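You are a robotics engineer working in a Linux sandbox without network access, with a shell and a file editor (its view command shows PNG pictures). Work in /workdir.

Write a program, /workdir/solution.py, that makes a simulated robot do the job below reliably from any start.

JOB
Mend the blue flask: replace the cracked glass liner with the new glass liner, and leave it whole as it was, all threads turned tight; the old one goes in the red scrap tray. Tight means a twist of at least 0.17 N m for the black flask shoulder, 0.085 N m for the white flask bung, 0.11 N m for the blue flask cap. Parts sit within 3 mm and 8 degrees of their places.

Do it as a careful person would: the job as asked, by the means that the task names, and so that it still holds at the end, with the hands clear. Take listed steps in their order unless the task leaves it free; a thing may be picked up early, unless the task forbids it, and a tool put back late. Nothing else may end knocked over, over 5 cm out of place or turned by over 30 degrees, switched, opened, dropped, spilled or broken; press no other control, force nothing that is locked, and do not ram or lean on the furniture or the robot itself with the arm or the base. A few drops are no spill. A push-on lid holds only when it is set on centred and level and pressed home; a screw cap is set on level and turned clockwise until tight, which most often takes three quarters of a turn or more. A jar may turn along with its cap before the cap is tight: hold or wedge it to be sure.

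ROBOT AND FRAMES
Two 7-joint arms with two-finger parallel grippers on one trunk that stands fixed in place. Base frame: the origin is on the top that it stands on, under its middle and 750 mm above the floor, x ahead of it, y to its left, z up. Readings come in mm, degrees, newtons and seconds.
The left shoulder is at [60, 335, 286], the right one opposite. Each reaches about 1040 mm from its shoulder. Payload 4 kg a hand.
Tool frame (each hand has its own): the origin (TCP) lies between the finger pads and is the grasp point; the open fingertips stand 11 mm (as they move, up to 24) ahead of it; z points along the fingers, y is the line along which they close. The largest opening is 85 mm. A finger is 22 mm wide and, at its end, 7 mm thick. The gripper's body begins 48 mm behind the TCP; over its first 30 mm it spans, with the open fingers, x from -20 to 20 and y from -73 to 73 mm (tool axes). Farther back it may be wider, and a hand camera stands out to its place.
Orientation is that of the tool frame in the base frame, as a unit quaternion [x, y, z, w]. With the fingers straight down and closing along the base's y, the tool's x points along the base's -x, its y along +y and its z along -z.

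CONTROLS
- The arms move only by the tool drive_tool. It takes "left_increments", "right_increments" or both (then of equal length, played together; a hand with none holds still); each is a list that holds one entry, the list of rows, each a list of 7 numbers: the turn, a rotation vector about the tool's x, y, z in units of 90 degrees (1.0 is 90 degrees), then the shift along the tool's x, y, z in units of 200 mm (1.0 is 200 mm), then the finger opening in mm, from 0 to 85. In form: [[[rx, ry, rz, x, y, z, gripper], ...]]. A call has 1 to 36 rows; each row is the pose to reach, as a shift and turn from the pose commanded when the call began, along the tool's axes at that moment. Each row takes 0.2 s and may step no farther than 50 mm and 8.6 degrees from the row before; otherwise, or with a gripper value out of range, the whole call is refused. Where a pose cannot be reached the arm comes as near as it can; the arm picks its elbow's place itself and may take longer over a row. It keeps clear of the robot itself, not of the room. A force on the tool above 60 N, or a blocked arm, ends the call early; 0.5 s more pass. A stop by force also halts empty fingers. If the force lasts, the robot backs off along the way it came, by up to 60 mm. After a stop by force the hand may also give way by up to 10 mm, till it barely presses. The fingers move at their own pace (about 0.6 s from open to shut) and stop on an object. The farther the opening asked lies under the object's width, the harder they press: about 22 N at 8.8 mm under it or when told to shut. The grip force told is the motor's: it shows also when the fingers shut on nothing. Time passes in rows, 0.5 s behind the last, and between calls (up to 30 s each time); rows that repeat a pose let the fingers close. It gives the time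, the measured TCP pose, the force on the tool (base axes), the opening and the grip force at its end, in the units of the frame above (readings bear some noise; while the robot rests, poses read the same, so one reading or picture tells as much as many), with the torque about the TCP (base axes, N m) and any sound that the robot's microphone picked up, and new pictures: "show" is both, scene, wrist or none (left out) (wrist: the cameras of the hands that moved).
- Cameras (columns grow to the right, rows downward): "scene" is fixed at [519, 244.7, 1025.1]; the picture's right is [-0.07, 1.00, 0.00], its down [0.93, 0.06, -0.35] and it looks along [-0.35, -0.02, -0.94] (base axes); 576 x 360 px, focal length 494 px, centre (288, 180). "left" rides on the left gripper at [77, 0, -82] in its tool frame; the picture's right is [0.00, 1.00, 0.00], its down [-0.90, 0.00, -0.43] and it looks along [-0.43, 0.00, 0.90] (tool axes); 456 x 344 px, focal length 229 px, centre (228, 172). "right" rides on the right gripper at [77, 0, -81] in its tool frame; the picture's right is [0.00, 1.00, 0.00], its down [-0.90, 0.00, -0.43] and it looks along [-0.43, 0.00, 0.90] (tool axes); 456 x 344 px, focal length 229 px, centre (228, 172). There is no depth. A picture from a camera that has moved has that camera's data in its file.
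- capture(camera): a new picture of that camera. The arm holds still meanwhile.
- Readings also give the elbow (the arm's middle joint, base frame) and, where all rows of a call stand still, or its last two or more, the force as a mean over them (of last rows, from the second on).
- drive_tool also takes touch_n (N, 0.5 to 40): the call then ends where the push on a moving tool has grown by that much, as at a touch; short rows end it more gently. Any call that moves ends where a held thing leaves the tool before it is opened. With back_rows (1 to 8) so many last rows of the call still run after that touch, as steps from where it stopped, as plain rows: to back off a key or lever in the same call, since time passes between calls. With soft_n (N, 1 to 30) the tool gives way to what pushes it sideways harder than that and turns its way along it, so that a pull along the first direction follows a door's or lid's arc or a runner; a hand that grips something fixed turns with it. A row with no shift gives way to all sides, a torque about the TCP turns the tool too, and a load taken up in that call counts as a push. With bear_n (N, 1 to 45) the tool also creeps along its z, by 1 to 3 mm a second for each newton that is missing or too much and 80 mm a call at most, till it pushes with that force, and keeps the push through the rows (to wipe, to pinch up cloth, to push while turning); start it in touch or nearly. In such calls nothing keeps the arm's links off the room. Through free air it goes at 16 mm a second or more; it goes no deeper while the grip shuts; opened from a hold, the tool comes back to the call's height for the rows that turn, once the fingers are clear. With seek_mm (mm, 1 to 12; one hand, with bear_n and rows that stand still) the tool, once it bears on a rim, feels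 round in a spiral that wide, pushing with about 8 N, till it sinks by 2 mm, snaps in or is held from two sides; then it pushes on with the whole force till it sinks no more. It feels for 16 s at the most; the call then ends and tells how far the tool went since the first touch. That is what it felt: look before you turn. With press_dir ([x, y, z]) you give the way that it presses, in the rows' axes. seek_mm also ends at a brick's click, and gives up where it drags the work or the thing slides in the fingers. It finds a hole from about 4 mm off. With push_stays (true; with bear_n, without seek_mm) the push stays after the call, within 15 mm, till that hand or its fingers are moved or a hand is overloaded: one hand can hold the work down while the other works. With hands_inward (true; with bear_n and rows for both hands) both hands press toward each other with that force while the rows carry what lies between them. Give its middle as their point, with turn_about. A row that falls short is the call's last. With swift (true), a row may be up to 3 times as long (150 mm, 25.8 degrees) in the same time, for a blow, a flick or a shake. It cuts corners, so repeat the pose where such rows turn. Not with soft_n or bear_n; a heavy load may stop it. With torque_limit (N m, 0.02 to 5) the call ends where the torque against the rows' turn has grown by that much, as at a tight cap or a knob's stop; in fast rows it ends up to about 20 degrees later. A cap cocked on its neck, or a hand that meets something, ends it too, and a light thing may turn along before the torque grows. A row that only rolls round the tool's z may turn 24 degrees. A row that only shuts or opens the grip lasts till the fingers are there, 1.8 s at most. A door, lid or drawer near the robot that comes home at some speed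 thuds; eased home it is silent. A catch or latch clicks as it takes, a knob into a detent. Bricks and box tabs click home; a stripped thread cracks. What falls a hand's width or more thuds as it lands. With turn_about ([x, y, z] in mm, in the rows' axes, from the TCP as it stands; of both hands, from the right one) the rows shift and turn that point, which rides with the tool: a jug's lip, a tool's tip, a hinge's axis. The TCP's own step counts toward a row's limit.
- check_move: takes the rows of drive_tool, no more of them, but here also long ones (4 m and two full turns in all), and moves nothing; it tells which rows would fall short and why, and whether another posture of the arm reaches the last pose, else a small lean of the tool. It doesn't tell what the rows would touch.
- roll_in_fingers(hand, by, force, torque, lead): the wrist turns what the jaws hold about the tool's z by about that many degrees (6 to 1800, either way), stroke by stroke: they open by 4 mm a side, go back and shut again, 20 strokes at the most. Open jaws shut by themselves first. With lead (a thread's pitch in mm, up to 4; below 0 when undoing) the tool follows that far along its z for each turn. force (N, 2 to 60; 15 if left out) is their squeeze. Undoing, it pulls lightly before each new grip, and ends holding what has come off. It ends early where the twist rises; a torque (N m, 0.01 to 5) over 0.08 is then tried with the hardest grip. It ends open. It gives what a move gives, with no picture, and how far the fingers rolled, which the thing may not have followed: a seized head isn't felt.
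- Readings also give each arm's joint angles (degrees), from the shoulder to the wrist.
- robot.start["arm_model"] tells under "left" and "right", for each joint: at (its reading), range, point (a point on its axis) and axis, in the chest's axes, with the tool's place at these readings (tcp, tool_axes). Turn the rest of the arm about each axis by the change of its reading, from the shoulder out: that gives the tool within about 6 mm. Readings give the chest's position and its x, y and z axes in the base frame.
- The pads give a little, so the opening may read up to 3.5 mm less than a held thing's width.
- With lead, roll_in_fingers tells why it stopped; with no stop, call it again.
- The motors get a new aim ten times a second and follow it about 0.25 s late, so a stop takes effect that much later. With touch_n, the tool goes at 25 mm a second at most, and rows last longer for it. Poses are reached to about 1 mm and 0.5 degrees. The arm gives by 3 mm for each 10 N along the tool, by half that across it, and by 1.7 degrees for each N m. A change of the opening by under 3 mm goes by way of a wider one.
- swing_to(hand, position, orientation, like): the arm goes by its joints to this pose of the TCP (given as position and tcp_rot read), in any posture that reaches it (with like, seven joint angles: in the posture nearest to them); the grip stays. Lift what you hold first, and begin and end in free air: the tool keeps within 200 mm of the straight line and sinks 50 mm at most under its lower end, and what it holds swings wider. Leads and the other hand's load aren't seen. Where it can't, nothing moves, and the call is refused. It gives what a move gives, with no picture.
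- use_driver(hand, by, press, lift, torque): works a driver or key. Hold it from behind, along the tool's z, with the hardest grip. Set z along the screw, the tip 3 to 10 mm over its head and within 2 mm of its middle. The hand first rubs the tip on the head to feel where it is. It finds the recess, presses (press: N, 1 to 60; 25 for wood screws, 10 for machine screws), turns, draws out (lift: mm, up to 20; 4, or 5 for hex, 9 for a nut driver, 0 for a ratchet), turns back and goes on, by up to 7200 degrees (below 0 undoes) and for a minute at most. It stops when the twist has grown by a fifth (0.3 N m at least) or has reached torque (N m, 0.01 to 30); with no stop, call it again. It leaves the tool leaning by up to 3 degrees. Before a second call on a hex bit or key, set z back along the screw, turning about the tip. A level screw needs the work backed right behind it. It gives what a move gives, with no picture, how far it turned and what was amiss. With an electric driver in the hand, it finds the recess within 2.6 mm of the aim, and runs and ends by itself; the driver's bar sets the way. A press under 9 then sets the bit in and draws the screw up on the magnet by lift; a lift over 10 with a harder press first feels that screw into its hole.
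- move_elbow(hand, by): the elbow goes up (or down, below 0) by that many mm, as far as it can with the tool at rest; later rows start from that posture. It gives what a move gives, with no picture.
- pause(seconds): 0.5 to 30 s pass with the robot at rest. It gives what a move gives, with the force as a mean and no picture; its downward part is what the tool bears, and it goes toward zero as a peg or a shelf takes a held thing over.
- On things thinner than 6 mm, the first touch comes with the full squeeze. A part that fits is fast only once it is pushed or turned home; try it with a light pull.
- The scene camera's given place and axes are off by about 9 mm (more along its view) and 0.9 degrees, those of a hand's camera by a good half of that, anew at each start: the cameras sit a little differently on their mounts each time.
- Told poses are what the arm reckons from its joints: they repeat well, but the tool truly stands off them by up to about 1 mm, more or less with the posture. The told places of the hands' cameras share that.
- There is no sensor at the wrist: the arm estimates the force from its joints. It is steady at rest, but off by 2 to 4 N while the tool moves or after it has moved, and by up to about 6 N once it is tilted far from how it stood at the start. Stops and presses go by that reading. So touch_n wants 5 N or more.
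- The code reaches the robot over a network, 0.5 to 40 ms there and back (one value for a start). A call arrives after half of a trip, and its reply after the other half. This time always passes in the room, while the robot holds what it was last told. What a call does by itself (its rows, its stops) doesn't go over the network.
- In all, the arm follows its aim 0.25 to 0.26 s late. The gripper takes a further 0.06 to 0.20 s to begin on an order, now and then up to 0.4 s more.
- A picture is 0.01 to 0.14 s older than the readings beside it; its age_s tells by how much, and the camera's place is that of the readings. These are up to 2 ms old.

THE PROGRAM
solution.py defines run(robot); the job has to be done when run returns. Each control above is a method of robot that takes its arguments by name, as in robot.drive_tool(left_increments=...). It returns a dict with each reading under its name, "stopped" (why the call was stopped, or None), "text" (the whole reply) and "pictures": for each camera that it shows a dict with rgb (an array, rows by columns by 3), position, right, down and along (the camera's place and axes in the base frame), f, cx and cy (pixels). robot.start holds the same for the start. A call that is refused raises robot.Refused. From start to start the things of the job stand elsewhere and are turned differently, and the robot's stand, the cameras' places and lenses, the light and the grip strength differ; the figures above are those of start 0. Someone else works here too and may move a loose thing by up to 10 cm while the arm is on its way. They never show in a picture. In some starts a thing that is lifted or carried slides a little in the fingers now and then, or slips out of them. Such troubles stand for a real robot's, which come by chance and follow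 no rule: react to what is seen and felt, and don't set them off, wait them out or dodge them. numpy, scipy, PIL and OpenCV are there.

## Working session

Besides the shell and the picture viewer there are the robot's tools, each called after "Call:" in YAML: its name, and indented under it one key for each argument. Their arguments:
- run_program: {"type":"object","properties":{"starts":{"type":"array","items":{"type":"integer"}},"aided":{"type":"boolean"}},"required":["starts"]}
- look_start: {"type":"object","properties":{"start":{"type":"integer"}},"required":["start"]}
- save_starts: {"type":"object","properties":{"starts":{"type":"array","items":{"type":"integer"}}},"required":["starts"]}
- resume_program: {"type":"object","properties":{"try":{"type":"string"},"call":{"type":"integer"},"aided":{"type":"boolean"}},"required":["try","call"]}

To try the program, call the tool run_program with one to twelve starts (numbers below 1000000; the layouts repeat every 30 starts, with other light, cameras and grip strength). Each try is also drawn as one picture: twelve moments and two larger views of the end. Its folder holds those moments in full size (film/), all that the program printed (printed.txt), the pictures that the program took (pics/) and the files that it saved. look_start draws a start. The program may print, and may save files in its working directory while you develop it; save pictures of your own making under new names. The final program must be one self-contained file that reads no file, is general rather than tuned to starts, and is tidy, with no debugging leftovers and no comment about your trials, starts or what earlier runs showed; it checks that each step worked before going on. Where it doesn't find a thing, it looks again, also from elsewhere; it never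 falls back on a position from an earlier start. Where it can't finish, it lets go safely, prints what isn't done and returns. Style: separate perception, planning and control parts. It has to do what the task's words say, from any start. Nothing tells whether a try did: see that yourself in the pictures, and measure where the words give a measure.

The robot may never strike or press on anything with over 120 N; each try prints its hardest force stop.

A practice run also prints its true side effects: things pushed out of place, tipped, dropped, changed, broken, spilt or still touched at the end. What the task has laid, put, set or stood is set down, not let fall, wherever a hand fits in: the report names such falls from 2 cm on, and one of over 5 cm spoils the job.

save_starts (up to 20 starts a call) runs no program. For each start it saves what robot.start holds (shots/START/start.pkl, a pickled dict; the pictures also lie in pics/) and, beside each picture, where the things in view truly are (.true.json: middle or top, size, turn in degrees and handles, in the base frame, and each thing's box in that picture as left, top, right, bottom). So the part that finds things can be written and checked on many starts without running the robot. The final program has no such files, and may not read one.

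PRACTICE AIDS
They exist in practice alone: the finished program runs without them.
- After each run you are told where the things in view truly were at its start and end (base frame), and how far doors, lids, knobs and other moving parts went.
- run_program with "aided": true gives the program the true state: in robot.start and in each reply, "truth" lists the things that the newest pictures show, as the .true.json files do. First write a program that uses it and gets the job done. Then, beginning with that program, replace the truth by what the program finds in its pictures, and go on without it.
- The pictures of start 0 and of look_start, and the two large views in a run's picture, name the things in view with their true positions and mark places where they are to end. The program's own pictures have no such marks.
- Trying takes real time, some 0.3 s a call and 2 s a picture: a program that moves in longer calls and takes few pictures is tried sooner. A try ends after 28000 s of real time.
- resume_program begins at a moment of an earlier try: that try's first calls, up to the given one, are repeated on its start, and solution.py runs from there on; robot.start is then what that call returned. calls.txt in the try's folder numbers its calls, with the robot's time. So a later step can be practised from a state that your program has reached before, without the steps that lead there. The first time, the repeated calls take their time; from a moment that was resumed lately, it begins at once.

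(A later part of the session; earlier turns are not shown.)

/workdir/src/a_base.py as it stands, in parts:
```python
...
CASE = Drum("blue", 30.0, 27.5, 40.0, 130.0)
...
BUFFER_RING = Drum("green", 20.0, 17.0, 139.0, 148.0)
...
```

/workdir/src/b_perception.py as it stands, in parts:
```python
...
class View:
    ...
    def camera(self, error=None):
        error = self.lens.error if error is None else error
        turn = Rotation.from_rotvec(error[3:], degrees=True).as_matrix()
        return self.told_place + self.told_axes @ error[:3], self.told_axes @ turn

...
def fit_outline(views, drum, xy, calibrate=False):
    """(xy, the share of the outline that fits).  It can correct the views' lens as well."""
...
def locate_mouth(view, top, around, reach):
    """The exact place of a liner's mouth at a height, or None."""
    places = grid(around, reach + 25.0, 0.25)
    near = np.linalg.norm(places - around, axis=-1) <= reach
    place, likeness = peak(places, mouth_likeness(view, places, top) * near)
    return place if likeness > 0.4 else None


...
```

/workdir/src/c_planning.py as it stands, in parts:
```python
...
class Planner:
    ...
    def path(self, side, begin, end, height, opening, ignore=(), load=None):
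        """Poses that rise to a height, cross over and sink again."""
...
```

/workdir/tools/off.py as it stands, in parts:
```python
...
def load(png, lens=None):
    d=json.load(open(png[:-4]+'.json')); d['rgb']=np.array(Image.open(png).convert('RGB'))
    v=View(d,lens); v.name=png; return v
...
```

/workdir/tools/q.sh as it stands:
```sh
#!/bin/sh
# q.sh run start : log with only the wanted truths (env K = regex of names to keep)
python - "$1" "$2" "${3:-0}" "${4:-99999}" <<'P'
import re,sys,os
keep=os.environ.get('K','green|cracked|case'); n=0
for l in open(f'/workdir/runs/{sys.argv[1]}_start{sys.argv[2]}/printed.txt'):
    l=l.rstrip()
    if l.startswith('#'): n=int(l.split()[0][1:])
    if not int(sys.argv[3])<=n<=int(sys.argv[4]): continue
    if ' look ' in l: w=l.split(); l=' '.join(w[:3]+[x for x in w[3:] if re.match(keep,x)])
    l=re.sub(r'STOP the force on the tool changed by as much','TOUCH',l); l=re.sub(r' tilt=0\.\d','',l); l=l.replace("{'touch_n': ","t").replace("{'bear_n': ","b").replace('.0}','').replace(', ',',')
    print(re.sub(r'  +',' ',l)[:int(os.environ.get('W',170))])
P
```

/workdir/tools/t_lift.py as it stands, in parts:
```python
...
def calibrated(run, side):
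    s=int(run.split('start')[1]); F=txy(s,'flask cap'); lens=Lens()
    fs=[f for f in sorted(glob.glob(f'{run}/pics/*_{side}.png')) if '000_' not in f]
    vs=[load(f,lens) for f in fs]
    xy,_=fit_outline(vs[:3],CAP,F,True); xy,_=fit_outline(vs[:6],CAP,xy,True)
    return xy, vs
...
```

```bash
cd /workdir && tools/q.sh 035 8 | cut -c1-200 | head -190
```

```text
STEP find the things
#1 [5.8] l n=26 p=[258.1,527.1,449.5] yaw=-135 F=[-1.4,2.3,2.7] w=85.3
#2 [12.1] r n=29 p=[283.9,-400.1,434.3] yaw=-168 F=[-1.1,1.3,-0.5] w=85.3
#3 [14.6] r n=10 p=[257.3,-527.9,450.3] yaw=-225 F=[-0.1,-0.1,0.8] w=85.3
#4 look scene case:[175,650,69]y90t0
#5 [19.8] l n=22 p=[152.2,626.2,330.1] yaw=-237 F=[-0.1,0.4,2.2] w=85.3
#6 look left case:[175,650,69]y90t0
#7 [25.6] l n=26 p=[152.6,626.2,329.7] yaw=-107 F=[-1.6,1.8,0.7] w=85.3
#8 look left case:[175,650,69]y90t0
#9 [31.3] l n=26 p=[152.2,626.1,330.0] yaw=23 F=[-0.6,1.3,1.9] w=85.3
#10 look left case:[175,650,69]y90t0
#11 [35.7] l n=18 p=[175.6,649.3,234.9] yaw=20 F=[-1.1,1.0,2.4] w=85.3
#12 look left case:[175,650,69]y90t0
#13 [41.4] l n=26 p=[175.6,649.1,235.1] yaw=-110 F=[0.6,0.8,2.0] w=85.3
#14 look left case:[175,650,69]y90t0
#15 [47.2] l n=26 p=[175.3,649.4,234.7] yaw=-240 F=[0.0,1.2,0.7] w=85.3
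#16 look left case:[175,650,69]y90t0
STEP take the top off
#17 [51.6] l n=1 p=[175.3,649.4,234.7] yaw=-240 F=[0.8,0.7,1.1] w=80.4
#18 [55.8] l n=18 p=[175.3,649.2,234.9] yaw=-170 F=[-0.7,0.4,1.1] w=80.4
#19 [56.5] l n=1 p=[175.8,649.6,214.9] yaw=-170 F=[-0.7,1.2,2.4] w=80.4
#20 [58.8] l n=9 t7 p=[175.6,649.5,173.2] yaw=-170 F=[-1.1,0.8,2.3] w=80.4
#21 [59.5] l n=1 p=[175.6,649.6,173.6] yaw=-170 F=[-0.9,0.0,2.4] w=80.4
#22 [60.2] l n=1 p=[175.6,649.6,173.6] yaw=-170 F=[-0.8,0.7,2.3] w=80.4
#23 [61.0] l n=1 p=[175.3,649.1,181.9] yaw=-170 F=[-0.3,0.9,0.5] w=80.4
#24 [61.7] l n=1 p=[175.4,649.6,174.3] yaw=-170 F=[-1.5,1.1,1.3] w=80.4
#25 [63.3] l n=1 p=[176.1,649.7,174.2] yaw=-170 F=[-0.3,1.8,2.2] w=58.8
#26 [65.2] l n=7 b40 p=[176.9,651.5,165.1] yaw=-170 F=[-3.6,-5.3,39.9] w=58.8
#27 [68.0] l n=8 b40 p=[175.7,652.8,165.7] yaw=-80 F=[-2.4,-2.6,40.9] w=58.8
#28 [69.9] l n=7 b3 p=[175.7,650.5,166.7] yaw=-80 F=[-1.9,3.6,4.1] w=58.8
#29 [71.0] l n=1 p=[175.7,649.0,165.5] yaw=-80 F=[-1.6,3.1,1.3] w=80.4
#30 [73.0] l n=6 p=[175.4,649.2,173.3] yaw=-170 F=[-1.0,0.2,0.9] w=80.4
#31 [73.7] l n=1 p=[176.9,649.6,160.6] yaw=-170 F=[-1.6,1.6,2.0] w=80.4
#32 [74.4] l n=1 p=[176.7,649.3,160.7] yaw=-170 F=[-1.8,1.5,2.4] w=80.4
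#33 [75.3] l n=2 p=[175.3,649.9,160.7] yaw=-170 F=[-0.7,0.1,1.8] w=80.4
#34 [76.9] l n=1 p=[175.1,650.1,160.7] yaw=-170 F=[-1.2,0.5,2.4] w=63.2
#35 [80.5] l n=10 b7 p=[176.4,650.8,161.7] yaw=-50 F=[0.2,0.9,7.0] w=63.2
#36 [81.9] l n=1 p=[176.5,650.6,161.7] yaw=-50 F=[-0.7,2.0,0.4] w=80.8
#37 [84.2] l n=8 p=[175.0,650.2,167.3] yaw=-170 F=[-0.6,1.7,2.3] w=80.4
#38 [85.0] l n=1 p=[175.1,648.8,161.2] yaw=-170 F=[-1.3,1.9,1.5] w=80.4
#39 [86.6] l n=1 p=[175.5,649.3,162.2] yaw=-169 F=[-1.1,0.5,3.8] w=61.9
#40 [90.2] l n=10 b7 p=[176.1,650.0,163.1] yaw=-50 F=[0.0,0.7,7.7] w=61.5
#41 [91.5] l n=1 p=[176.2,649.9,163.1] yaw=-50 F=[-0.3,0.8,0.7] w=80.0
#42 [94.1] l n=8 p=[175.3,649.7,168.8] yaw=-170 F=[-0.4,2.3,0.5] w=80.0
#43 [94.8] l n=1 p=[175.3,648.5,162.3] yaw=-170 F=[0.4,0.4,2.4] w=80.0
#44 [96.4] l n=1 p=[175.9,648.8,163.2] yaw=-170 F=[-1.4,1.6,4.3] w=61.9
#45 [100.0] l n=10 b7 p=[176.4,649.0,164.1] yaw=-50 F=[-1.8,1.3,6.1] w=61.5
#46 [101.5] l n=1 p=[176.4,648.9,164.1] yaw=-50 F=[-1.2,1.2,2.1] w=80.0
#47 [103.8] l n=7 p=[175.4,649.0,169.7] yaw=-170 F=[-1.3,1.3,1.1] w=80.0
#48 [104.5] l n=1 p=[176.0,648.9,163.4] yaw=-170 F=[-0.3,1.4,1.7] w=80.0
#49 [106.1] l n=1 p=[176.3,648.9,163.4] yaw=-170 F=[0.4,2.5,1.0] w=63.2
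#50 [109.7] l n=10 b7 p=[176.4,649.0,164.8] yaw=-50 F=[-0.1,3.0,5.2] w=63.2
#51 [111.1] l n=1 p=[176.3,649.2,165.1] yaw=-50 F=[-1.8,1.7,1.6] w=80.0
#52 [113.5] l n=8 p=[175.4,649.0,169.7] yaw=-170 F=[0.0,1.1,0.6] w=80.0
#53 [114.2] l n=1 p=[175.8,649.1,164.7] yaw=-170 F=[-1.8,1.9,2.9] w=80.0
#54 [115.8] l n=1 p=[175.9,649.5,164.8] yaw=-170 F=[-2.2,0.6,2.2] w=62.4
#55 [119.4] l n=10 b7 p=[176.3,649.5,164.8] yaw=-50 F=[-0.6,0.5,7.5] w=62.4
#56 [120.7] l n=1 p=[176.1,649.3,164.8] yaw=-50 F=[-0.3,0.3,0.9] w=80.8
#57 [122.3] l n=5 p=[176.0,649.3,170.0] yaw=-110 F=[-0.1,-0.2,1.1] w=80.8
#58 [123.0] l n=1 p=[175.4,649.5,177.0] yaw=-110 F=[-1.0,-0.1,1.2] w=80.8
#59 [124.6] l n=1 p=[175.7,649.5,177.1] yaw=-110 F=[-0.7,0.0,1.6] w=58.8
#60 [125.3] l n=1 p=[175.7,649.5,177.1] yaw=-110 F=[-0.8,0.1,1.7] w=58.8
#61 [127.6] l n=9 p=[175.9,649.7,227.5] yaw=-110 F=[-1.1,1.3,-0.3] w=58.8
#62 [128.3] l n=1 p=[176.2,649.5,267.4] yaw=-110 F=[-1.6,1.2,-0.5] w=58.8
#63 look left green:[176,649,143]y104t0 cracked:[176,649,91]y104t0 case:[176,650,69]y104t0
#64 [133.1] l n=21 p=[274.1,733.2,101.3] yaw=-118 F=[0.3,1.7,0.0] w=58.8
#65 [135.4] move_l n=0 {'by': 81.18206813052655} p=[273.5,733.1,102.1] yaw=-118 F=[-1.6,1.6,1.2] w=58.8
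#66 [138.8] l n=14 t7 p=[273.5,733.3,52.5] yaw=-118 F=[-1.7,1.9,3.8] w=58.8 TOUCH
#67 [139.9] l n=1 p=[273.5,733.3,52.5] yaw=-118 F=[-1.3,1.6,3.0] w=80.4
#68 [141.5] l n=5 p=[273.0,732.7,235.4] yaw=-118 F=[-0.5,1.5,0.5] w=80.0
STEP take the upper rings off
#69 [142.7] l n=1 p=[273.1,732.7,235.1] yaw=-118 F=[0.2,0.8,0.1] w=56.1
#70 [146.8] l n=18 p=[174.8,648.8,235.4] yaw=-110 F=[0.1,2.0,2.9] w=56.1
#71 [147.7] l n=1 p=[175.3,649.0,214.4] yaw=-110 F=[-2.8,2.2,2.8] w=56.1
#72 [150.0] l n=9 t7 p=[175.0,649.1,171.9] yaw=-110 F=[-2.1,1.0,2.7] w=56.1
#73 [151.4] l n=1 p=[175.0,649.1,172.1] yaw=-110 F=[-1.3,0.9,3.6] w=40.3
#74 [153.1] l n=6 p=[175.0,648.9,215.0] yaw=-110 F=[-0.4,1.8,0.3] w=40.3
#75 look left green:[176,649,143]y104t0 cracked:[176,649,91]y104t0 case:[176,650,69]y104t0
#76 [159.7] l n=30 p=[288.2,579.0,74.0] yaw=-242 F=[-1.1,0.3,2.3] w=40.3
#77 [163.1] l n=14 t7 p=[287.1,578.9,24.3] yaw=-242 F=[-1.6,1.4,0.9] w=40.3 TOUCH
#78 [164.2] l n=1 p=[287.4,579.7,24.6] yaw=-242 F=[-1.7,1.7,1.4] w=56.5
#79 [166.0] l n=6 p=[288.1,580.0,235.1] yaw=-243 F=[-1.5,2.3,0.3] w=56.5
STEP take the buffer ring off
#80 [166.9] l n=1 p=[288.3,580.1,235.0] yaw=-243 F=[-1.3,2.5,1.7] w=46.4
#81 [172.6] l n=26 p=[176.7,650.8,234.7] yaw=-110 F=[-0.4,0.7,2.2] w=46.4
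#82 [173.3] l n=1 p=[176.2,650.5,215.3] yaw=-110 F=[0.8,0.2,1.9] w=46.4
#83 [174.1] l n=1 p=[176.2,650.4,215.5] yaw=-110 F=[0.7,0.7,1.3] w=46.4
#84 [175.0] l n=2 p=[175.4,649.7,214.5] yaw=-110 F=[-0.6,1.0,1.3] w=46.4
#85 [177.9] l n=12 t7 p=[175.5,649.8,159.0] yaw=-110 F=[-0.2,2.3,1.6] w=46.4
#86 [179.3] l n=1 p=[175.7,650.1,160.1] yaw=-110 F=[-0.3,1.1,4.8] w=40.3
#87 [180.2] l n=2 p=[175.7,649.3,177.7] yaw=-110 F=[-0.7,1.4,0.6] w=40.3
#88 [181.1] l n=2 p=[174.7,650.0,190.5] yaw=-110 F=[-0.9,2.3,-1.0] w=37.6
#89 [182.2] l n=1 p=[175.6,649.8,191.5] yaw=-110 F=[-1.2,1.9,3.4] w=18.5
#90 [183.1] l n=2 p=[175.7,649.6,214.7] yaw=-110 F=[-1.8,0.4,-0.8] w=18.5
#91 look left green:[175,649,194]y105t0 cracked:[175,650,91]y105t0 case:[175,650,69]y104t0
#92 [187.9] l n=21 p=[216.9,818.4,75.3] yaw=-58 F=[-0.9,0.1,2.0] w=18.5
#93 [191.4] l n=14 t7 p=[216.6,817.6,25.6] yaw=-58 F=[-1.0,0.9,2.7] w=18.5 TOUCH
#94 [192.5] l n=1 p=[216.6,817.6,25.5] yaw=-58 F=[-1.2,1.1,2.2] w=55.6
#95 [194.2] l n=6 p=[217.6,817.5,235.8] yaw=-58 F=[-1.7,2.0,-0.9] w=55.6
STEP put the cracked liner in the scrap tray
#96 [195.1] l n=1 p=[218.4,817.6,235.2] yaw=-58 F=[-1.0,2.2,0.2] w=55.6
#97 [199.3] l n=18 p=[176.0,649.6,235.3] yaw=-110 F=[-0.6,3.0,1.4] w=55.6
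#98 [200.0] l n=1 p=[175.8,649.8,214.3] yaw=-110 F=[-1.5,1.0,2.1] w=55.6
#99 [202.5] l n=10 t7 p=[176.2,649.6,166.4] yaw=-110 F=[-0.3,2.0,2.4] w=55.6
#100 [203.2] l n=1 p=[176.2,649.5,166.8] yaw=-110 F=[-1.0,1.8,2.3] w=55.6
#101 [204.1] l n=2 p=[176.2,649.6,166.8] yaw=-110 F=[-0.8,1.8,2.3] w=55.6
#102 [205.0] l n=2 p=[174.9,649.6,167.0] yaw=-110 F=[-0.4,0.5,1.4] w=55.6
#103 [206.7] l n=1 p=[174.8,649.6,167.0] yaw=-110 F=[-0.2,1.0,1.5] w=34.0
#104 [210.0] l n=14 p=[174.9,649.9,330.6] yaw=-110 F=[-2.9,1.3,-0.3] w=34.0
#105 [215.7] l n=26 p=[265.6,358.2,205.8] yaw=-212 F=[-1.1,2.3,0.3] w=34.0
#106 [219.2] l n=14 t7 p=[266.0,359.2,155.2] yaw=-212 F=[-3.6,1.4,2.6] w=34.0 TOUCH
#107 [220.3] l n=1 p=[266.0,359.2,155.1] yaw=-212 F=[-2.9,2.3,1.2] w=56.5
#108 [221.2] l n=2 p=[267.2,358.5,234.7] yaw=-212 F=[-2.0,2.6,-0.6] w=56.5
#109 look left green:[216,818,5]y158t0 cracked:[266,359,79]y3t0 case:[175,650,69]y104t0
STEP put the new liner in
#110 [222.2] l n=1 p=[267.2,358.5,234.5] yaw=-212 F=[-1.8,1.4,0.6] w=56.5
#111 [227.2] l n=22 p=[58.5,682.0,235.6] yaw=-210 F=[-1.2,1.2,1.7] w=56.5
#112 look left green:[216,818,5]y158t0 case:[175,650,69]y104t0
#113 [228.2] l n=2 p=[58.8,683.2,195.0] yaw=-210 F=[-0.4,2.4,3.0] w=56.5
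#114 look left green:[216,818,5]y158t0 case:[175,650,69]y104t0
#115 [229.1] l n=1 p=[58.9,683.2,195.2] yaw=-210 F=[-0.8,2.2,2.8] w=56.5
#116 [231.4] l n=9 t7 p=[58.8,684.0,151.8] yaw=-210 F=[-0.2,1.2,2.4] w=56.5
#117 [233.0] l n=1 p=[58.7,684.1,151.6] yaw=-210 F=[-0.7,0.5,2.7] w=34.0
#118 [234.1] l n=3 p=[58.9,683.5,181.6] yaw=-210 F=[-2.2,0.7,-0.6] w=34.0
#119 [239.6] l n=25 p=[176.2,648.8,330.5] yaw=-110 F=[-1.4,1.5,-0.6] w=34.0
#120 [240.5] l n=1 p=[176.2,648.9,292.7] yaw=-110 F=[-2.3,1.1,0.2] w=34.0
#121 [241.2] l n=1 p=[176.2,649.0,292.9] yaw=-110 F=[-2.2,0.8,0.2] w=34.0
#122 [242.1] l n=2 p=[175.1,649.3,293.5] yaw=-110 F=[-1.2,0.8,-0.6] w=34.0
#123 [243.0] l n=2 p=[175.4,648.9,292.8] yaw=-110 F=[-1.1,0.6,0.4] w=34.0
#124 look left cracked:[266,359,79]y3t0 case:[175,650,69]y104t0
#125 [245.9] l n=26 t7 p=[175.6,650.3,247.0] yaw=-110 F=[0.2,2.1,-1.1] w=34.0 TOUCH
#126 [246.9] l n=2 p=[176.1,649.2,250.9] yaw=-110 F=[-0.9,0.9,0.2] w=34.0
#127 [254.6] l n=36 t7 p=[175.1,648.3,179.0] yaw=-110 F=[-1.8,2.7,1.2] w=34.0
#128 [257.0] l n=8 t7 p=[175.8,649.5,167.1] yaw=-110 F=[-2.5,1.3,2.5] w=34.0 TOUCH
#129 [257.9] l n=2 p=[174.9,648.5,171.0] yaw=-110 F=[0.0,1.8,-1.3] w=34.0
#130 [259.5] l n=5 t7 p=[174.9,649.1,167.3] yaw=-110 F=[-1.3,1.6,2.2] w=34.0 TOUCH
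#131 [260.6] l n=1 p=[174.9,649.1,167.3] yaw=-110 F=[-1.4,1.8,0.7] w=56.5
#132 [261.6] l n=2 p=[174.7,648.7,215.5] yaw=-110 F=[-1.0,0.8,0.4] w=56.5
#133 look left cracked:[266,359,79]y3t0 case:[175,649,69]y104t0
STEP put the buffer ring back
#134 [262.4] l n=1 p=[174.6,648.6,214.8] yaw=-110 F=[-1.2,1.4,0.7] w=56.5
#135 [266.5] l n=18 p=[216.6,817.6,234.5] yaw=-58 F=[-0.4,1.0,2.6] w=56.5
#136 look left green:[216,818,5]y158t0 case:[175,649,69]y104t0
#137 [268.1] l n=5 p=[216.9,817.5,54.1] yaw=-58 F=[-1.9,0.5,0.8] w=56.5
#138 look left green:[216,818,5]y158t0 case:[175,649,69]y104t0
#139 [268.9] l n=1 p=[216.7,816.9,53.9] yaw=-58 F=[-1.3,1.0,0.0] w=56.5
#140 [270.6] l n=6 t7 p=[216.5,816.0,25.2] yaw=-58 F=[-0.9,1.5,1.9] w=56.5
#141 [272.6] l n=1 p=[217.0,816.8,27.2] yaw=-58 F=[-0.4,1.2,4.4] w=18.5
#142 [273.7] l n=3 p=[216.5,816.5,55.1] yaw=-58 F=[-0.2,1.8,-1.2] w=18.5
#143 [278.6] l n=22 p=[175.1,648.8,234.5] yaw=-110 F=[-0.5,1.9,1.6] w=18.9
#144 [279.4] l n=1 p=[175.1,649.1,200.3] yaw=-110 F=[-2.7,2.5,1.1] w=18.9
#145 [280.1] l n=1 p=[175.1,649.0,199.8] yaw=-110 F=[-2.5,2.6,1.1] w=18.9
#146 [281.0] l n=2 p=[175.7,649.7,199.6] yaw=-110 F=[-2.1,1.8,0.7] w=18.9
#147 [281.7] l n=1 p=[176.1,649.6,192.9] yaw=-110 F=[-1.3,1.2,5.7] w=18.5
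#148 [282.4] l n=1 p=[176.1,649.5,192.9] yaw=-110 F=[-1.4,1.6,5.8] w=18.5
#149 [283.3] l n=2 p=[176.1,650.2,192.7] yaw=-110 F=[-1.8,0.5,9.4] w=18.5
#150 [284.2] l n=2 p=[175.6,650.2,192.6] yaw=-110 F=[-1.5,0.5,11.6] w=18.5
#151 [285.1] l n=2 p=[175.7,649.8,192.2] yaw=-110 F=[-0.6,1.4,13.6] w=19.1
#152 [286.7] l n=1 p=[175.7,650.1,192.3] yaw=-110 F=[-1.4,1.7,1.1] w=41.6
#153 look left green:[177,653,165]y120t37 case:[175,649,69]y105t0
#154 [287.7] l n=2 t7 p=[174.7,647.8,180.0] yaw=-110 F=[-1.5,0.9,2.1] w=41.6
#155 [288.6] l n=1 p=[174.7,647.7,179.9] yaw=-110 F=[-1.4,0.3,2.0] w=46.4
#156 [289.3] l n=1 p=[174.9,647.6,210.1] yaw=-110 F=[-2.5,2.5,-0.6] w=46.4
#157 [290.0] l n=1 p=[174.7,647.8,209.9] yaw=-110 F=[-2.1,2.1,0.3] w=46.4
#158 [290.9] l n=2 p=[175.6,648.7,214.4] yaw=-110 F=[-1.0,1.7,-1.3] w=46.4
#159 look left green:[177,653,164]y120t37 cracked:[266,359,79]y3t0 case:[175,649,69]y105t0
green seated False
STEP put the upper rings back
#160 [292.1] l n=1 p=[176.1,649.6,214.6] yaw=-110 F=[-1.2,1.3,0.7] w=56.5
#161 [297.8] l n=26 p=[288.2,579.2,234.6] yaw=-243 F=[-4.0,1.9,1.6] w=56.5
#162 look left green:[177,653,164]y120t37 case:[175,649,69]y105t0
#163 [299.6] l n=5 p=[287.9,578.7,65.4] yaw=-243 F=[-0.4,2.8,2.0] w=56.5
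#164 look left case:[175,649,69]y105t0
#165 [300.4] l n=1 p=[288.7,578.2,65.4] yaw=-243 F=[-2.6,2.4,1.7] w=56.5
#166 [302.7] l n=9 t7 p=[287.9,578.0,23.5] yaw=-243 F=[-0.6,0.6,1.8] w=56.5
#167 [304.3] l n=1 p=[288.3,578.7,23.6] yaw=-243 F=[-2.0,1.7,1.3] w=40.3
#168 [305.4] l n=3 p=[288.4,578.4,53.7] yaw=-243 F=[-1.6,1.4,0.3] w=40.3
#169 [311.9] l n=30 p=[175.9,649.7,235.2] yaw=-110 F=[1.1,1.0,0.0] w=40.3
#170 [312.7] l n=1 p=[175.6,649.4,199.9] yaw=-110 F=[-0.5,1.0,2.2] w=40.3
#171 [314.0] l n=11 t7 p=[175.5,650.1,194.6] yaw=-110 F=[-2.0,1.9,2.8] w=40.3 TOUCH
#172 [314.9] l n=2 p=[175.6,648.5,198.5] yaw=-110 F=[0.0,1.3,0.6] w=40.3
#173 [316.5] l n=16 t7 p=[175.7,649.3,194.5] yaw=-110 F=[-1.3,2.1,3.5] w=40.3 TOUCH
#174 [317.4] l n=1 p=[175.6,649.1,194.2] yaw=-110 F=[-0.7,1.1,2.6] w=56.5
#175 [318.1] l n=1 p=[175.4,648.3,215.1] yaw=-110 F=[-1.9,1.5,0.1] w=56.5 heard: thud
#176 look left green:[176,654,163]y120t39 cracked:[266,359,79]y3t0 case:[175,649,69]y105t0
seals 194.5 [np.False_,np.False_,np.False_]
STEP put the top back
#177 [319.2] l n=1 p=[175.5,648.2,214.7] yaw=-110 F=[-1.3,1.4,0.7] w=80.4
#178 [323.3] l n=18 p=[273.3,732.8,234.6] yaw=-118 F=[-1.1,1.0,0.4] w=80.4
#179 look left green:[176,654,163]y120t39 cracked:[266,359,79]y3t0 case:[175,649,69]y105t0
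```

```bash
cd /workdir && for r in 041 042 043 044 045 046; do echo == $r; grep -c . runs/${r}_start8/printed.txt; grep RESULT runs/${r}_start8/printed.txt | cut -c1-230 | head -12; done; ls runs/044_start8/pics | head -40; cat tools/t_mouth.py; cat tools/t_lift.py | head -50
```

```text
== 041
16
RESULT spiral 0 0 held [175.0, 649.0, 174.0] 1 [175.0, 649.0, 91.0] spiral [175.0, 651.0, 171.0] 1 -> [175.0, 650.0, 160.0] 15
== 042
87
RESULT hop 0 0 [-0.1 -0.3] [ 0.9 -0.1] 192.3 True [-1.5, 1.5, 2.6] [-0.23, -0.19, 0.18]
RESULT hop 0.7 0 [ 0.5 -0.7] [ 1.1 -0.5] 192.5 True [-2.1, 0.8, 2.5] [-0.18, -0.29, 0.08]
RESULT hop -0.7 0 [-1.7 -0. ] [-1.7 -0. ] 190.5 False [-1.2, 2.4, 2.5] [-0.41, 0.0, 0.23]
RESULT hop 0 0.7 [-1.   1.3] [-0.7  0.7] 191.2 False [-1.2, 2.9, 3.5] [-0.43, 0.07, 0.12]
RESULT hop 0 -0.7 [-1.  -0.2] [-0.6 -0.2] 190.2 False [-2.8, 0.4, 2.1] [-0.14, -0.27, 0.08]
RESULT hop 1.3 0 [ 0.1 -0. ] [0.9 0.1] 191.9 False [-1.1, 1.8, 4.0] [-0.41, -0.17, 0.15]
RESULT hop -1.3 0 [-2.4  0.3] [-1.9  0.1] 191.9 True [-1.6, 1.9, 3.2] [-0.15, -0.14, 0.01]
RESULT hop 0 1.3 [-0.   0.8] [0.4 1.4] 191.7 True [-0.9, 1.6, 2.9] [-0.24, -0.12, 0.06]
RESULT hop 0 -1.3 [-0.7 -1.3] [-0.4 -1.4] 190.7 False [-1.0, 2.0, 3.2] [-0.4, 0.03, 0.14]
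RESULT hop 1 1 [0.8 1.3] [0.4 0.9] 191.1 False [-1.3, 1.3, 5.1] [-0.42, -0.12, 0.0]
RESULT hop -1 1 [-1.4  0.6] [-1.5  0.3] 191.4 False [-1.4, 0.8, 3.8] [-0.08, -0.12, 0.04]
RESULT hop 1 -1 [ 0.5 -1.2] [ 0.7 -1.5] 190.2 False [-1.3, 0.8, 1.9] [-0.04, -0.16, 0.03]
== 043
72
RESULT 0 0 dip [177.0, 650.0, 169.0] 3 [-1.2, 1.2, 5.3] push [171.0, 651.0, 168.0] 3 [173.0, 650.0, 92.0] 1 [-0.9, 0.8, 1.0] -> [175.0, 649.0, 143.0] 0
RESULT 1.2 0 dip [177.0, 651.0, 169.0] 4 [-0.9, 2.0, 4.3] push [172.0, 653.0, 170.0] 4 [173.0, 651.0, 92.0] 1 [1.3, 1.5, 3.7] -> [175.0, 650.0, 143.0] 0
RESULT -1.2 0 dip [177.0, 647.0, 170.0] 4 [0.4, 1.2, 3.4] push [171.0, 649.0, 169.0] 4 [174.0, 650.0, 91.0] 1 [-0.2, 0.8, 0.9] -> [174.0, 650.0, 143.0] 0
RESULT not held
== 044
63
RESULT 0 1.5 dip [179.0, 649.0, 169.0] 4 [-1.4, 1.0, 4.7] push [173.0, 650.0, 170.0] 5 [172.0, 650.0, 92.0] 2 [-1.1, 0.5, 3.3] -> [176.0, 649.0, 143.0] 0
RESULT 0 -1.5 dip [174.0, 649.0, 168.0] 5 [-1.0, 1.0, 2.1] push [169.0, 651.0, 169.0] 4 [172.0, 650.0, 92.0] 2 [0.9, 1.5, 2.2] -> [176.0, 650.0, 143.0] 0
RESULT 1.5 1.5 dip [179.0, 651.0, 170.0] 7 [0.0, 1.7, -0.1] push [173.0, 653.0, 170.0] 7 [174.0, 651.0, 91.0] 1 [0.0, 0.9, 1.4] -> [175.0, 650.0, 160.0] 12
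== 045
125
RESULT hop 0 0 [-0.3  0.3] [0.4 1.1] 172.2 True [-1.6, 0.2, 0.8] [[175.0, 651.0, 153.0, 0], [175.0, 650.0, 164.0, 3], [176.0, 650.0, 91.0, 0]]
RESULT hop 0.8 16.0 [0.2 0.7] [0.6 0.1] 172.2 True [-0.9, 1.7, 2.4] [[175.0, 650.0, 153.0, 1], [175.0, 650.0, 164.0, 0], [176.0, 649.0, 91.0, 0]]
RESULT hop 0.8 76.0 [ 0.1 -0.1] [0.2 0.8] 172.1 True [-0.7, 1.0, 2.1] [[175.0, 651.0, 153.0, 0], [175.0, 650.0, 165.0, 7], [176.0, 650.0, 91.0, 0]]
RESULT hop 0.8 136.0 [-0.8  0.8] [-0.8  0.6] 172.1 True [-0.6, 0.2, 3.1] [[174.0, 650.0, 153.0, 0], [174.0, 650.0, 167.0, 10], [176.0, 650.0, 91.0, 0]]
RESULT hop 0.8 196.0 [-0.7  0. ] [-0.2 -0.2] 171.8 True [-1.1, 2.5, 2.7] [[175.0, 650.0, 153.0, 0], [175.0, 650.0, 164.0, 0], [176.0, 650.0, 91.0, 0]]
RESULT hop 0.8 256.0 [-1.  -0.7] [-0.3 -0.4] 171.9 True [-2.1, 1.0, 3.4] [[175.0, 649.0, 153.0, 0], [175.0, 650.0, 164.0, 0], [176.0, 650.0, 91.0, 0]]
RESULT hop 0.8 316.0 [ 0.4 -1. ] [ 0.4 -0.4] 172.3 True [-2.0, 1.8, 2.5] [[176.0, 649.0, 153.0, 1], [176.0, 650.0, 164.0, 0], [176.0, 650.0, 91.0, 0]]
RESULT hop 1.5 30.0 [ 1.2 -0.2] [0.9 0.5] 172.1 True [-0.7, 1.9, 2.0] [[176.0, 650.0, 153.0, 0], [176.0, 651.0, 164.0, 0], [176.0, 650.0, 91.0, 0]]
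RESULT hop 1.5 90.0 [-0.2  0.6] [0.2 1.2] 172.2 True [-1.5, 2.3, 2.4] [[175.0, 651.0, 153.0, 1], [175.0, 650.0, 164.0, 2], [176.0, 650.0, 91.0, 0]]
RESULT hop 1.5 150.0 [-1.5  0.6] [-0.4  0.5] 172.0 True [-1.7, 0.6, 2.4] [[174.0, 651.0, 153.0, 0], [174.0, 650.0, 166.0, 2], [175.0, 650.0, 91.0, 0]]
RESULT hop 1.5 210.0 [-1.9 -0.8] [-0.9 -0.2] 189.1 True [-1.1, 1.7, 0.7] [[174.0, 650.0, 170.0, 0], [174.0, 650.0, 182.0, 1], [175.0, 650.0, 91.0, 0]]
RESULT hop 1.5 270.0 [-0.8 -1.8] [-1.4 -1.6] 172.1 True [-0.6, 1.4, 3.0] [[174.0, 648.0, 153.0, 1], [174.0, 649.0, 164.0, 0], [175.0, 649.0, 91.0, 0]]
== 046
42
188_left.json
188_left.png
190_left.json
190_left.png
193_left.json
193_left.png
207_left.json
207_left.png
212_left.json
212_left.png
216_left.json
216_left.png
218_left.json
218_left.png
221_left.json
221_left.png
235_left.json
235_left.png
240_left.json
240_left.png
243_left.json
243_left.png
245_left.json
245_left.png
248_left.json
248_left.png
import sys; sys.path.insert(0,'/workdir/tools')
from t_lift import *
xy,vs=calibrated('runs/035_start8','left'); lens=vs[0].lens
fs=sorted(glob.glob('runs/046_start8/pics/*_left.png'))[-20:][1:8:2]
views=[load(f,lens) for f in fs]
c=np.array([175.3,648.6])
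ims=[]
def rect(v,c,z):
    P=grid(c,24.0,0.1); im=np.stack([v.sample(v.rgb[...,k],raised(P,z)) for k in range(3)],-1)
    im=Image.fromarray(np.nan_to_num(im).astype(np.uint8)); d=ImageDraw.Draw(im); m=im.width/2
    for r in (13,16.2):
        for a in range(0,360,15): x,y=m+10*r*heading(a); d.ellipse((x-1,y-1,x+1,y+1),fill=(255,0,0))
    return im
ims=[rect(v,c,166.0) for v in views]
for run,side in (('runs/035_start22','left'),('runs/035_start22','right'),('runs/035_start0','left')):
    try: xy,vs=calibrated(run,side)
    except Exception as e: print(run,side,e); continue
    for v in vs[6:]:
        p=v.told_place
        t=p+v.told_axes@np.array([0,34.0,107])
        print(v.name,t.round(),xy.round(1))
for v in vs[:0]: pass
xy,vs=calibrated('runs/035_start8','left')
for n in ('141','143'):
    v=[v for v in vs if n in v.name.split('/')[-1]][0]; ims.append(rect(v,np.array([58.6,684.3]),150.0))
v=[v for v in vs if '097' in v.name.split('/')[-1]][0]; ims.append(rect(v,np.array([176.,649]),166.0))
montage(ims,4,'view/m.png')
import sys; sys.path.insert(0,'/workdir/tools')
from off import *
def calibrated(run, side):
    s=int(run.split('start')[1]); F=txy(s,'flask cap'); lens=Lens()
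    fs=[f for f in sorted(glob.glob(f'{run}/pics/*_{side}.png')) if '000_' not in f]
    vs=[load(f,lens) for f in fs]
    xy,_=fit_outline(vs[:3],CAP,F,True); xy,_=fit_outline(vs[:6],CAP,xy,True)
    return xy, vs
if __name__=='__main__':
  ims=[]
  for run,side in (('runs/034_start22','right'),('runs/034_start0','right'),('runs/034_start8','left')):
    xy,vs=calibrated(run,side)
    for v in vs[6:]:
        print(v.name,[round(float(coloured(v,'blue',xy,30,(z,),(-25,0,25))),2) for z in range(90,150,5)])
        pts=np.array([v.project(at(xy+30*(v.camera()[0][:2]-xy)/distance(v.camera()[0][:2],xy),z)) for z in (100,110,120,130,140)])
        ims.append(overlay(v,pts,4).crop((600,250,1224,850)))
  montage(ims,3,'/workdir/view/a.png')
```

```bash
cd /workdir && ls runs/044_start8/pics/*.png | tr '\n' ' '; cat tools/off.py; cat tools/mont.py; python tools/mont.py view/a.png 4 1 $(ls runs/044_start8/pics/*_left.png | tail -13 | head -13)
```

```text
runs/044_start8/pics/188_left.png runs/044_start8/pics/190_left.png runs/044_start8/pics/193_left.png runs/044_start8/pics/207_left.png runs/044_start8/pics/212_left.png runs/044_start8/pics/216_left.png runs/044_start8/pics/218_left.png runs/044_start8/pics/221_left.png runs/044_start8/pics/235_left.png runs/044_start8/pics/240_left.png runs/044_start8/pics/243_left.png runs/044_start8/pics/245_left.png runs/044_start8/pics/248_left.png """offline helpers"""
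import json,glob,pickle,re,sys,os
import numpy as np
from PIL import Image, ImageDraw
exec(''.join(open(f'/workdir/src/{n}').read() for n in ('a_base.py','b_perception.py','c_planning.py')))
def load(png, lens=None):
    d=json.load(open(png[:-4]+'.json')); d['rgb']=np.array(Image.open(png).convert('RGB'))
    v=View(d,lens); v.name=png; return v
def truth(s):
    T={}
    for f in glob.glob(f'/workdir/shots/{s%30}/pics/*.true.json'):
        for t in json.load(open(f))['things']: T[t['name']]=t
    return T
def txy(s,key):
    for n,t in truth(s).items():
        if key in n: return np.array(t.get('centre',t.get('top'))[:2])
def overlay(view, pts, scale=3, colour=(255,255,0), im=None):
    im=im or Image.fromarray(view.rgb.astype(np.uint8)).resize((view.rgb.shape[1]*scale,view.rgb.shape[0]*scale),Image.BICUBIC)
    d=ImageDraw.Draw(im)
    for u,v in (np.asarray(pts)+.5)*scale:
        if np.isfinite(u): d.ellipse((u-1,v-1,u+1,v+1),fill=colour)
    return im
def montage(ims,cols,out):
    w=max(i.width for i in ims); h=max(i.height for i in ims)
    M=Image.new('RGB',(w*cols,h*((len(ims)+cols-1)//cols)))
    for i,im in enumerate(ims): M.paste(im,((i%cols)*w,(i//cols)*h))
    M.save(out)
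import sys
from PIL import Image, ImageDraw
# usage: mont.py out cols scale [crop=x0,y0,x1,y1] files...
out, cols, sc = sys.argv[1], int(sys.argv[2]), float(sys.argv[3]); fs = sys.argv[4:]
crop=None
if fs[0].startswith('crop='): crop=tuple(map(int,fs[0][5:].split(','))); fs=fs[1:]
ims=[]
for f in fs:
    im=Image.open(f).convert('RGB')
    if crop: im=im.crop(crop)
    im=im.resize((int(im.width*sc),int(im.height*sc)),Image.LANCZOS)
    ImageDraw.Draw(im).text((3,3),'/'.join(f.split('/')[-3::2]),fill=(255,255,0)); ims.append(im)
w=max(i.width for i in ims); h=max(i.height for i in ims)
M=Image.new('RGB',(w*cols,h*((len(ims)+cols-1)//cols)))
for i,im in enumerate(ims): M.paste(im,((i%cols)*w,(i//cols)*h))
M.save(out)
```

View /workdir/view/a.png

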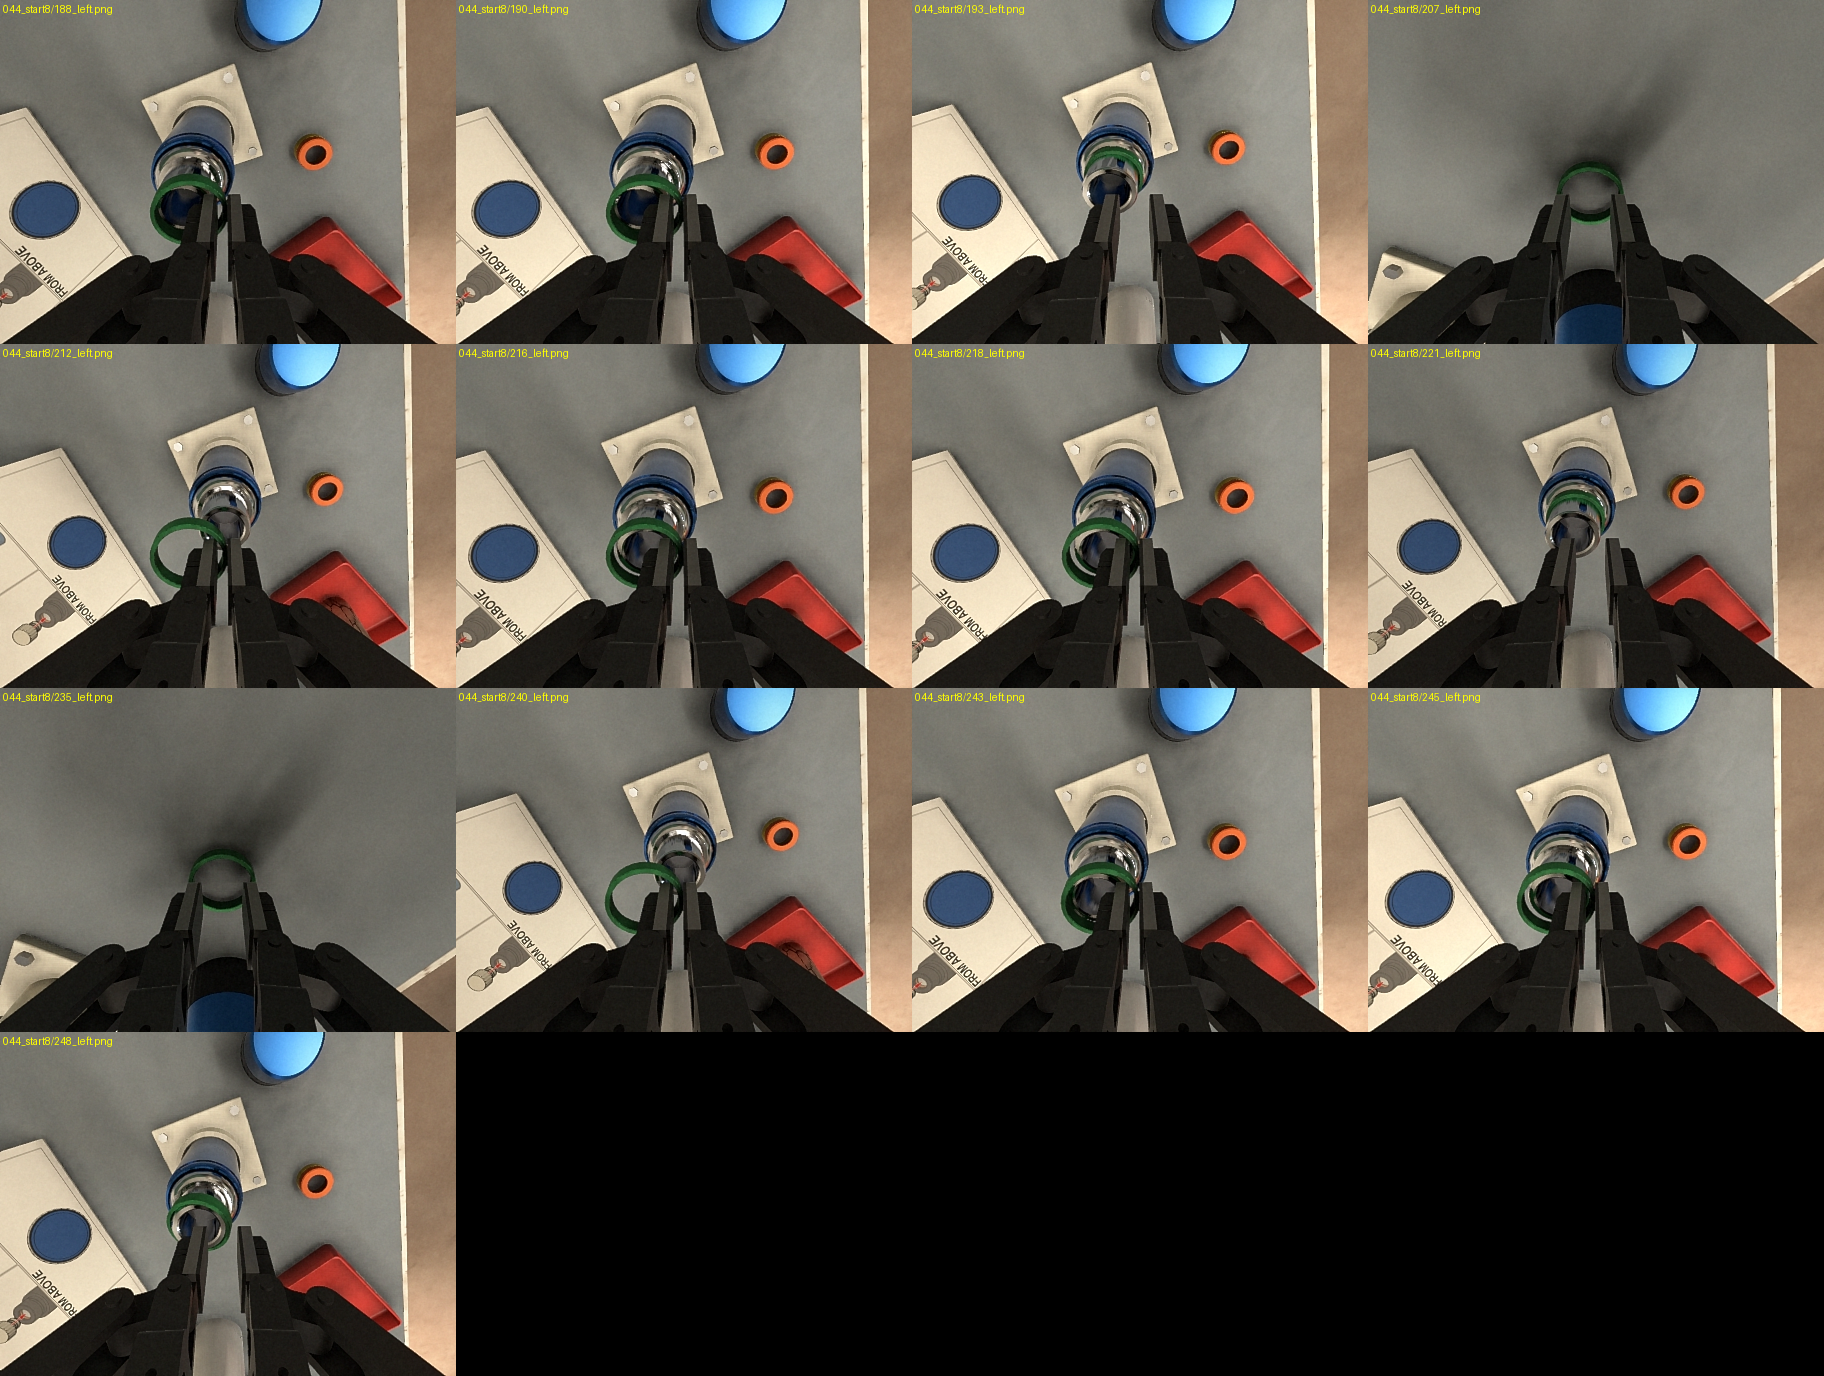

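```bash
cd /workdir && cat > tools/t_neck.py <<'P'
import sys; sys.path.insert(0,'/workdir/tools')
from t_lift import *
import off
xy,vs=calibrated('runs/035_start8','left'); lens=vs[0].lens
fs=sorted(glob.glob('runs/046_start8/pics/*_left.png'))[-20:][1:8:2]
views=[load(f,lens) for f in fs]
for R in (13.0,12.3):
    off.MOUTH_RADIUS=R
    ms=[locate_mouth(v,166.0,np.array([175.,649]),6.0) for v in views]
    A=[];b=[]
    for v,m in zip(views,ms):
        t=v.camera()[0][:2]-m; t/=np.linalg.norm(t); n=np.array([-t[1],t[0]])
        A.append(np.hstack([np.eye(2),np.column_stack([t,n])])); b.append(m)
    A=np.vstack(A); b=np.concatenate(b); s=np.linalg.lstsq(A,b,rcond=None)[0]
    print(R,np.round(ms,2).tolist(),s.round(2),(A@s-b).round(2))
for v in views:
    print('green',fit_outline([v],BUFFER_RING,np.array([175.,649])), 'case', fit_outline([v],CASE._replace(foot=100.),np.array([175.,649])))
print(fit_outline(views,BUFFER_RING,np.array([175.,649])))
P
python tools/t_neck.py; K='green|cracked|new|case' tools/q.sh 046 8 | head -20; python tools/mont.py view/a.png 4 2 crop=128,80,328,260 $(ls runs/046_start8/pics/*_left.png | tail -20 | sed -n '2p;4p;6p;8p')
```

```text
13.0 [[174.0, 648.5], [174.75, 651.0], [175.5, 648.75], [176.0, 648.0]] [ 1.7483e+02  6.4855e+02  1.2800e+00 -6.0000e-02] [-0.34  0.59 -0.03 -1.17  0.37  0.55  0.    0.03]
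12.3 [[174.25, 648.5], [175.0, 649.75], [175.75, 648.75], [176.25, 648.0]] [1.7516e+02 6.4831e+02 1.0600e+00 5.0000e-02] [-0.09  0.16 -0.03 -0.4   0.2   0.26 -0.08 -0.02]
green (array([175., 649.]), 0.0) case (array([179.14290379, 645.68628954]), 0.3625)
green (array([175., 649.]), 0.0) case (array([176.8168055 , 644.16036037]), 0.2875)
green (array([175., 649.]), 0.0) case (array([171.40833653, 645.67908456]), 0.2625)
green (array([175., 649.]), 0.0) case (array([170.02806248, 649.24456292]), 0.4)
(array([175., 649.]), 0.0)
#1 [265.7] l n=18 p=[175.7,649.2,210.7] yaw=-20 F=[-1.2,0.4,1.4] w=56.5
#2 look left new:[175,649,91]y160t0 green:[216,818,5]y158t0 cracked:[266,359,79]y3t0 case:[175,649,69]y104t0
#3 [266.5] l n=1 p=[175.6,648.9,211.2] yaw=-20 F=[-0.7,0.8,2.3] w=56.5
#4 look left new:[175,649,91]y160t0 green:[216,818,5]y158t0 cracked:[266,359,79]y3t0 case:[175,649,69]y104t0
#5 [269.8] l n=14 p=[175.6,648.9,210.7] yaw=-80 F=[-0.6,1.0,2.1] w=56.5
#6 look left new:[175,649,91]y160t0 green:[216,818,5]y158t0 cracked:[266,359,79]y3t0 case:[175,649,69]y104t0
#7 [270.6] l n=1 p=[175.6,648.9,210.5] yaw=-80 F=[-0.5,1.8,2.3] w=56.5
#8 look left new:[175,649,91]y160t0 green:[216,818,5]y158t0 cracked:[266,359,79]y3t0 case:[175,649,69]y104t0
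#9 [273.9] l n=14 p=[175.2,649.1,210.3] yaw=-140 F=[-0.4,1.4,1.8] w=56.5
#10 look left new:[175,649,91]y160t0 green:[216,818,5]y158t0 cracked:[266,359,79]y3t0 case:[175,649,69]y104t0
#11 [274.7] l n=1 p=[175.2,648.8,210.7] yaw=-140 F=[-1.6,1.6,1.1] w=56.5
#12 look left new:[175,649,91]y160t0 green:[216,818,5]y158t0 cracked:[266,359,79]y3t0 case:[175,649,69]y104t0
#13 [278.0] l n=14 p=[175.1,649.0,210.5] yaw=-200 F=[-1.0,2.0,2.6] w=56.5
#14 look left new:[175,649,91]y160t0 green:[216,818,5]y158t0 cracked:[266,359,79]y3t0 case:[175,649,69]y104t0
#15 [278.8] l n=1 p=[175.2,648.8,211.0] yaw=-200 F=[-0.7,1.6,1.2] w=56.5
#16 look left new:[175,649,91]y160t0 green:[216,818,5]y158t0 cracked:[266,359,79]y3t0 case:[175,649,69]y104t0
#17 [280.9] l n=8 p=[289.3,580.2,260.0] yaw=-243 F=[-1.6,2.1,0.0] w=56.5
#18 [282.9] l n=7 p=[289.7,579.5,66.0] yaw=-243 F=[-1.6,0.8,0.9] w=56.5
#19 look left new:[175,649,91]y160t0 green:[216,818,5]y158t0 cracked:[266,359,79]y3t0 case:[175,649,69]y104t0
#20 [283.6] l n=1 p=[289.7,579.5,66.5] yaw=-243 F=[-2.4,1.2,0.2] w=56.5
```

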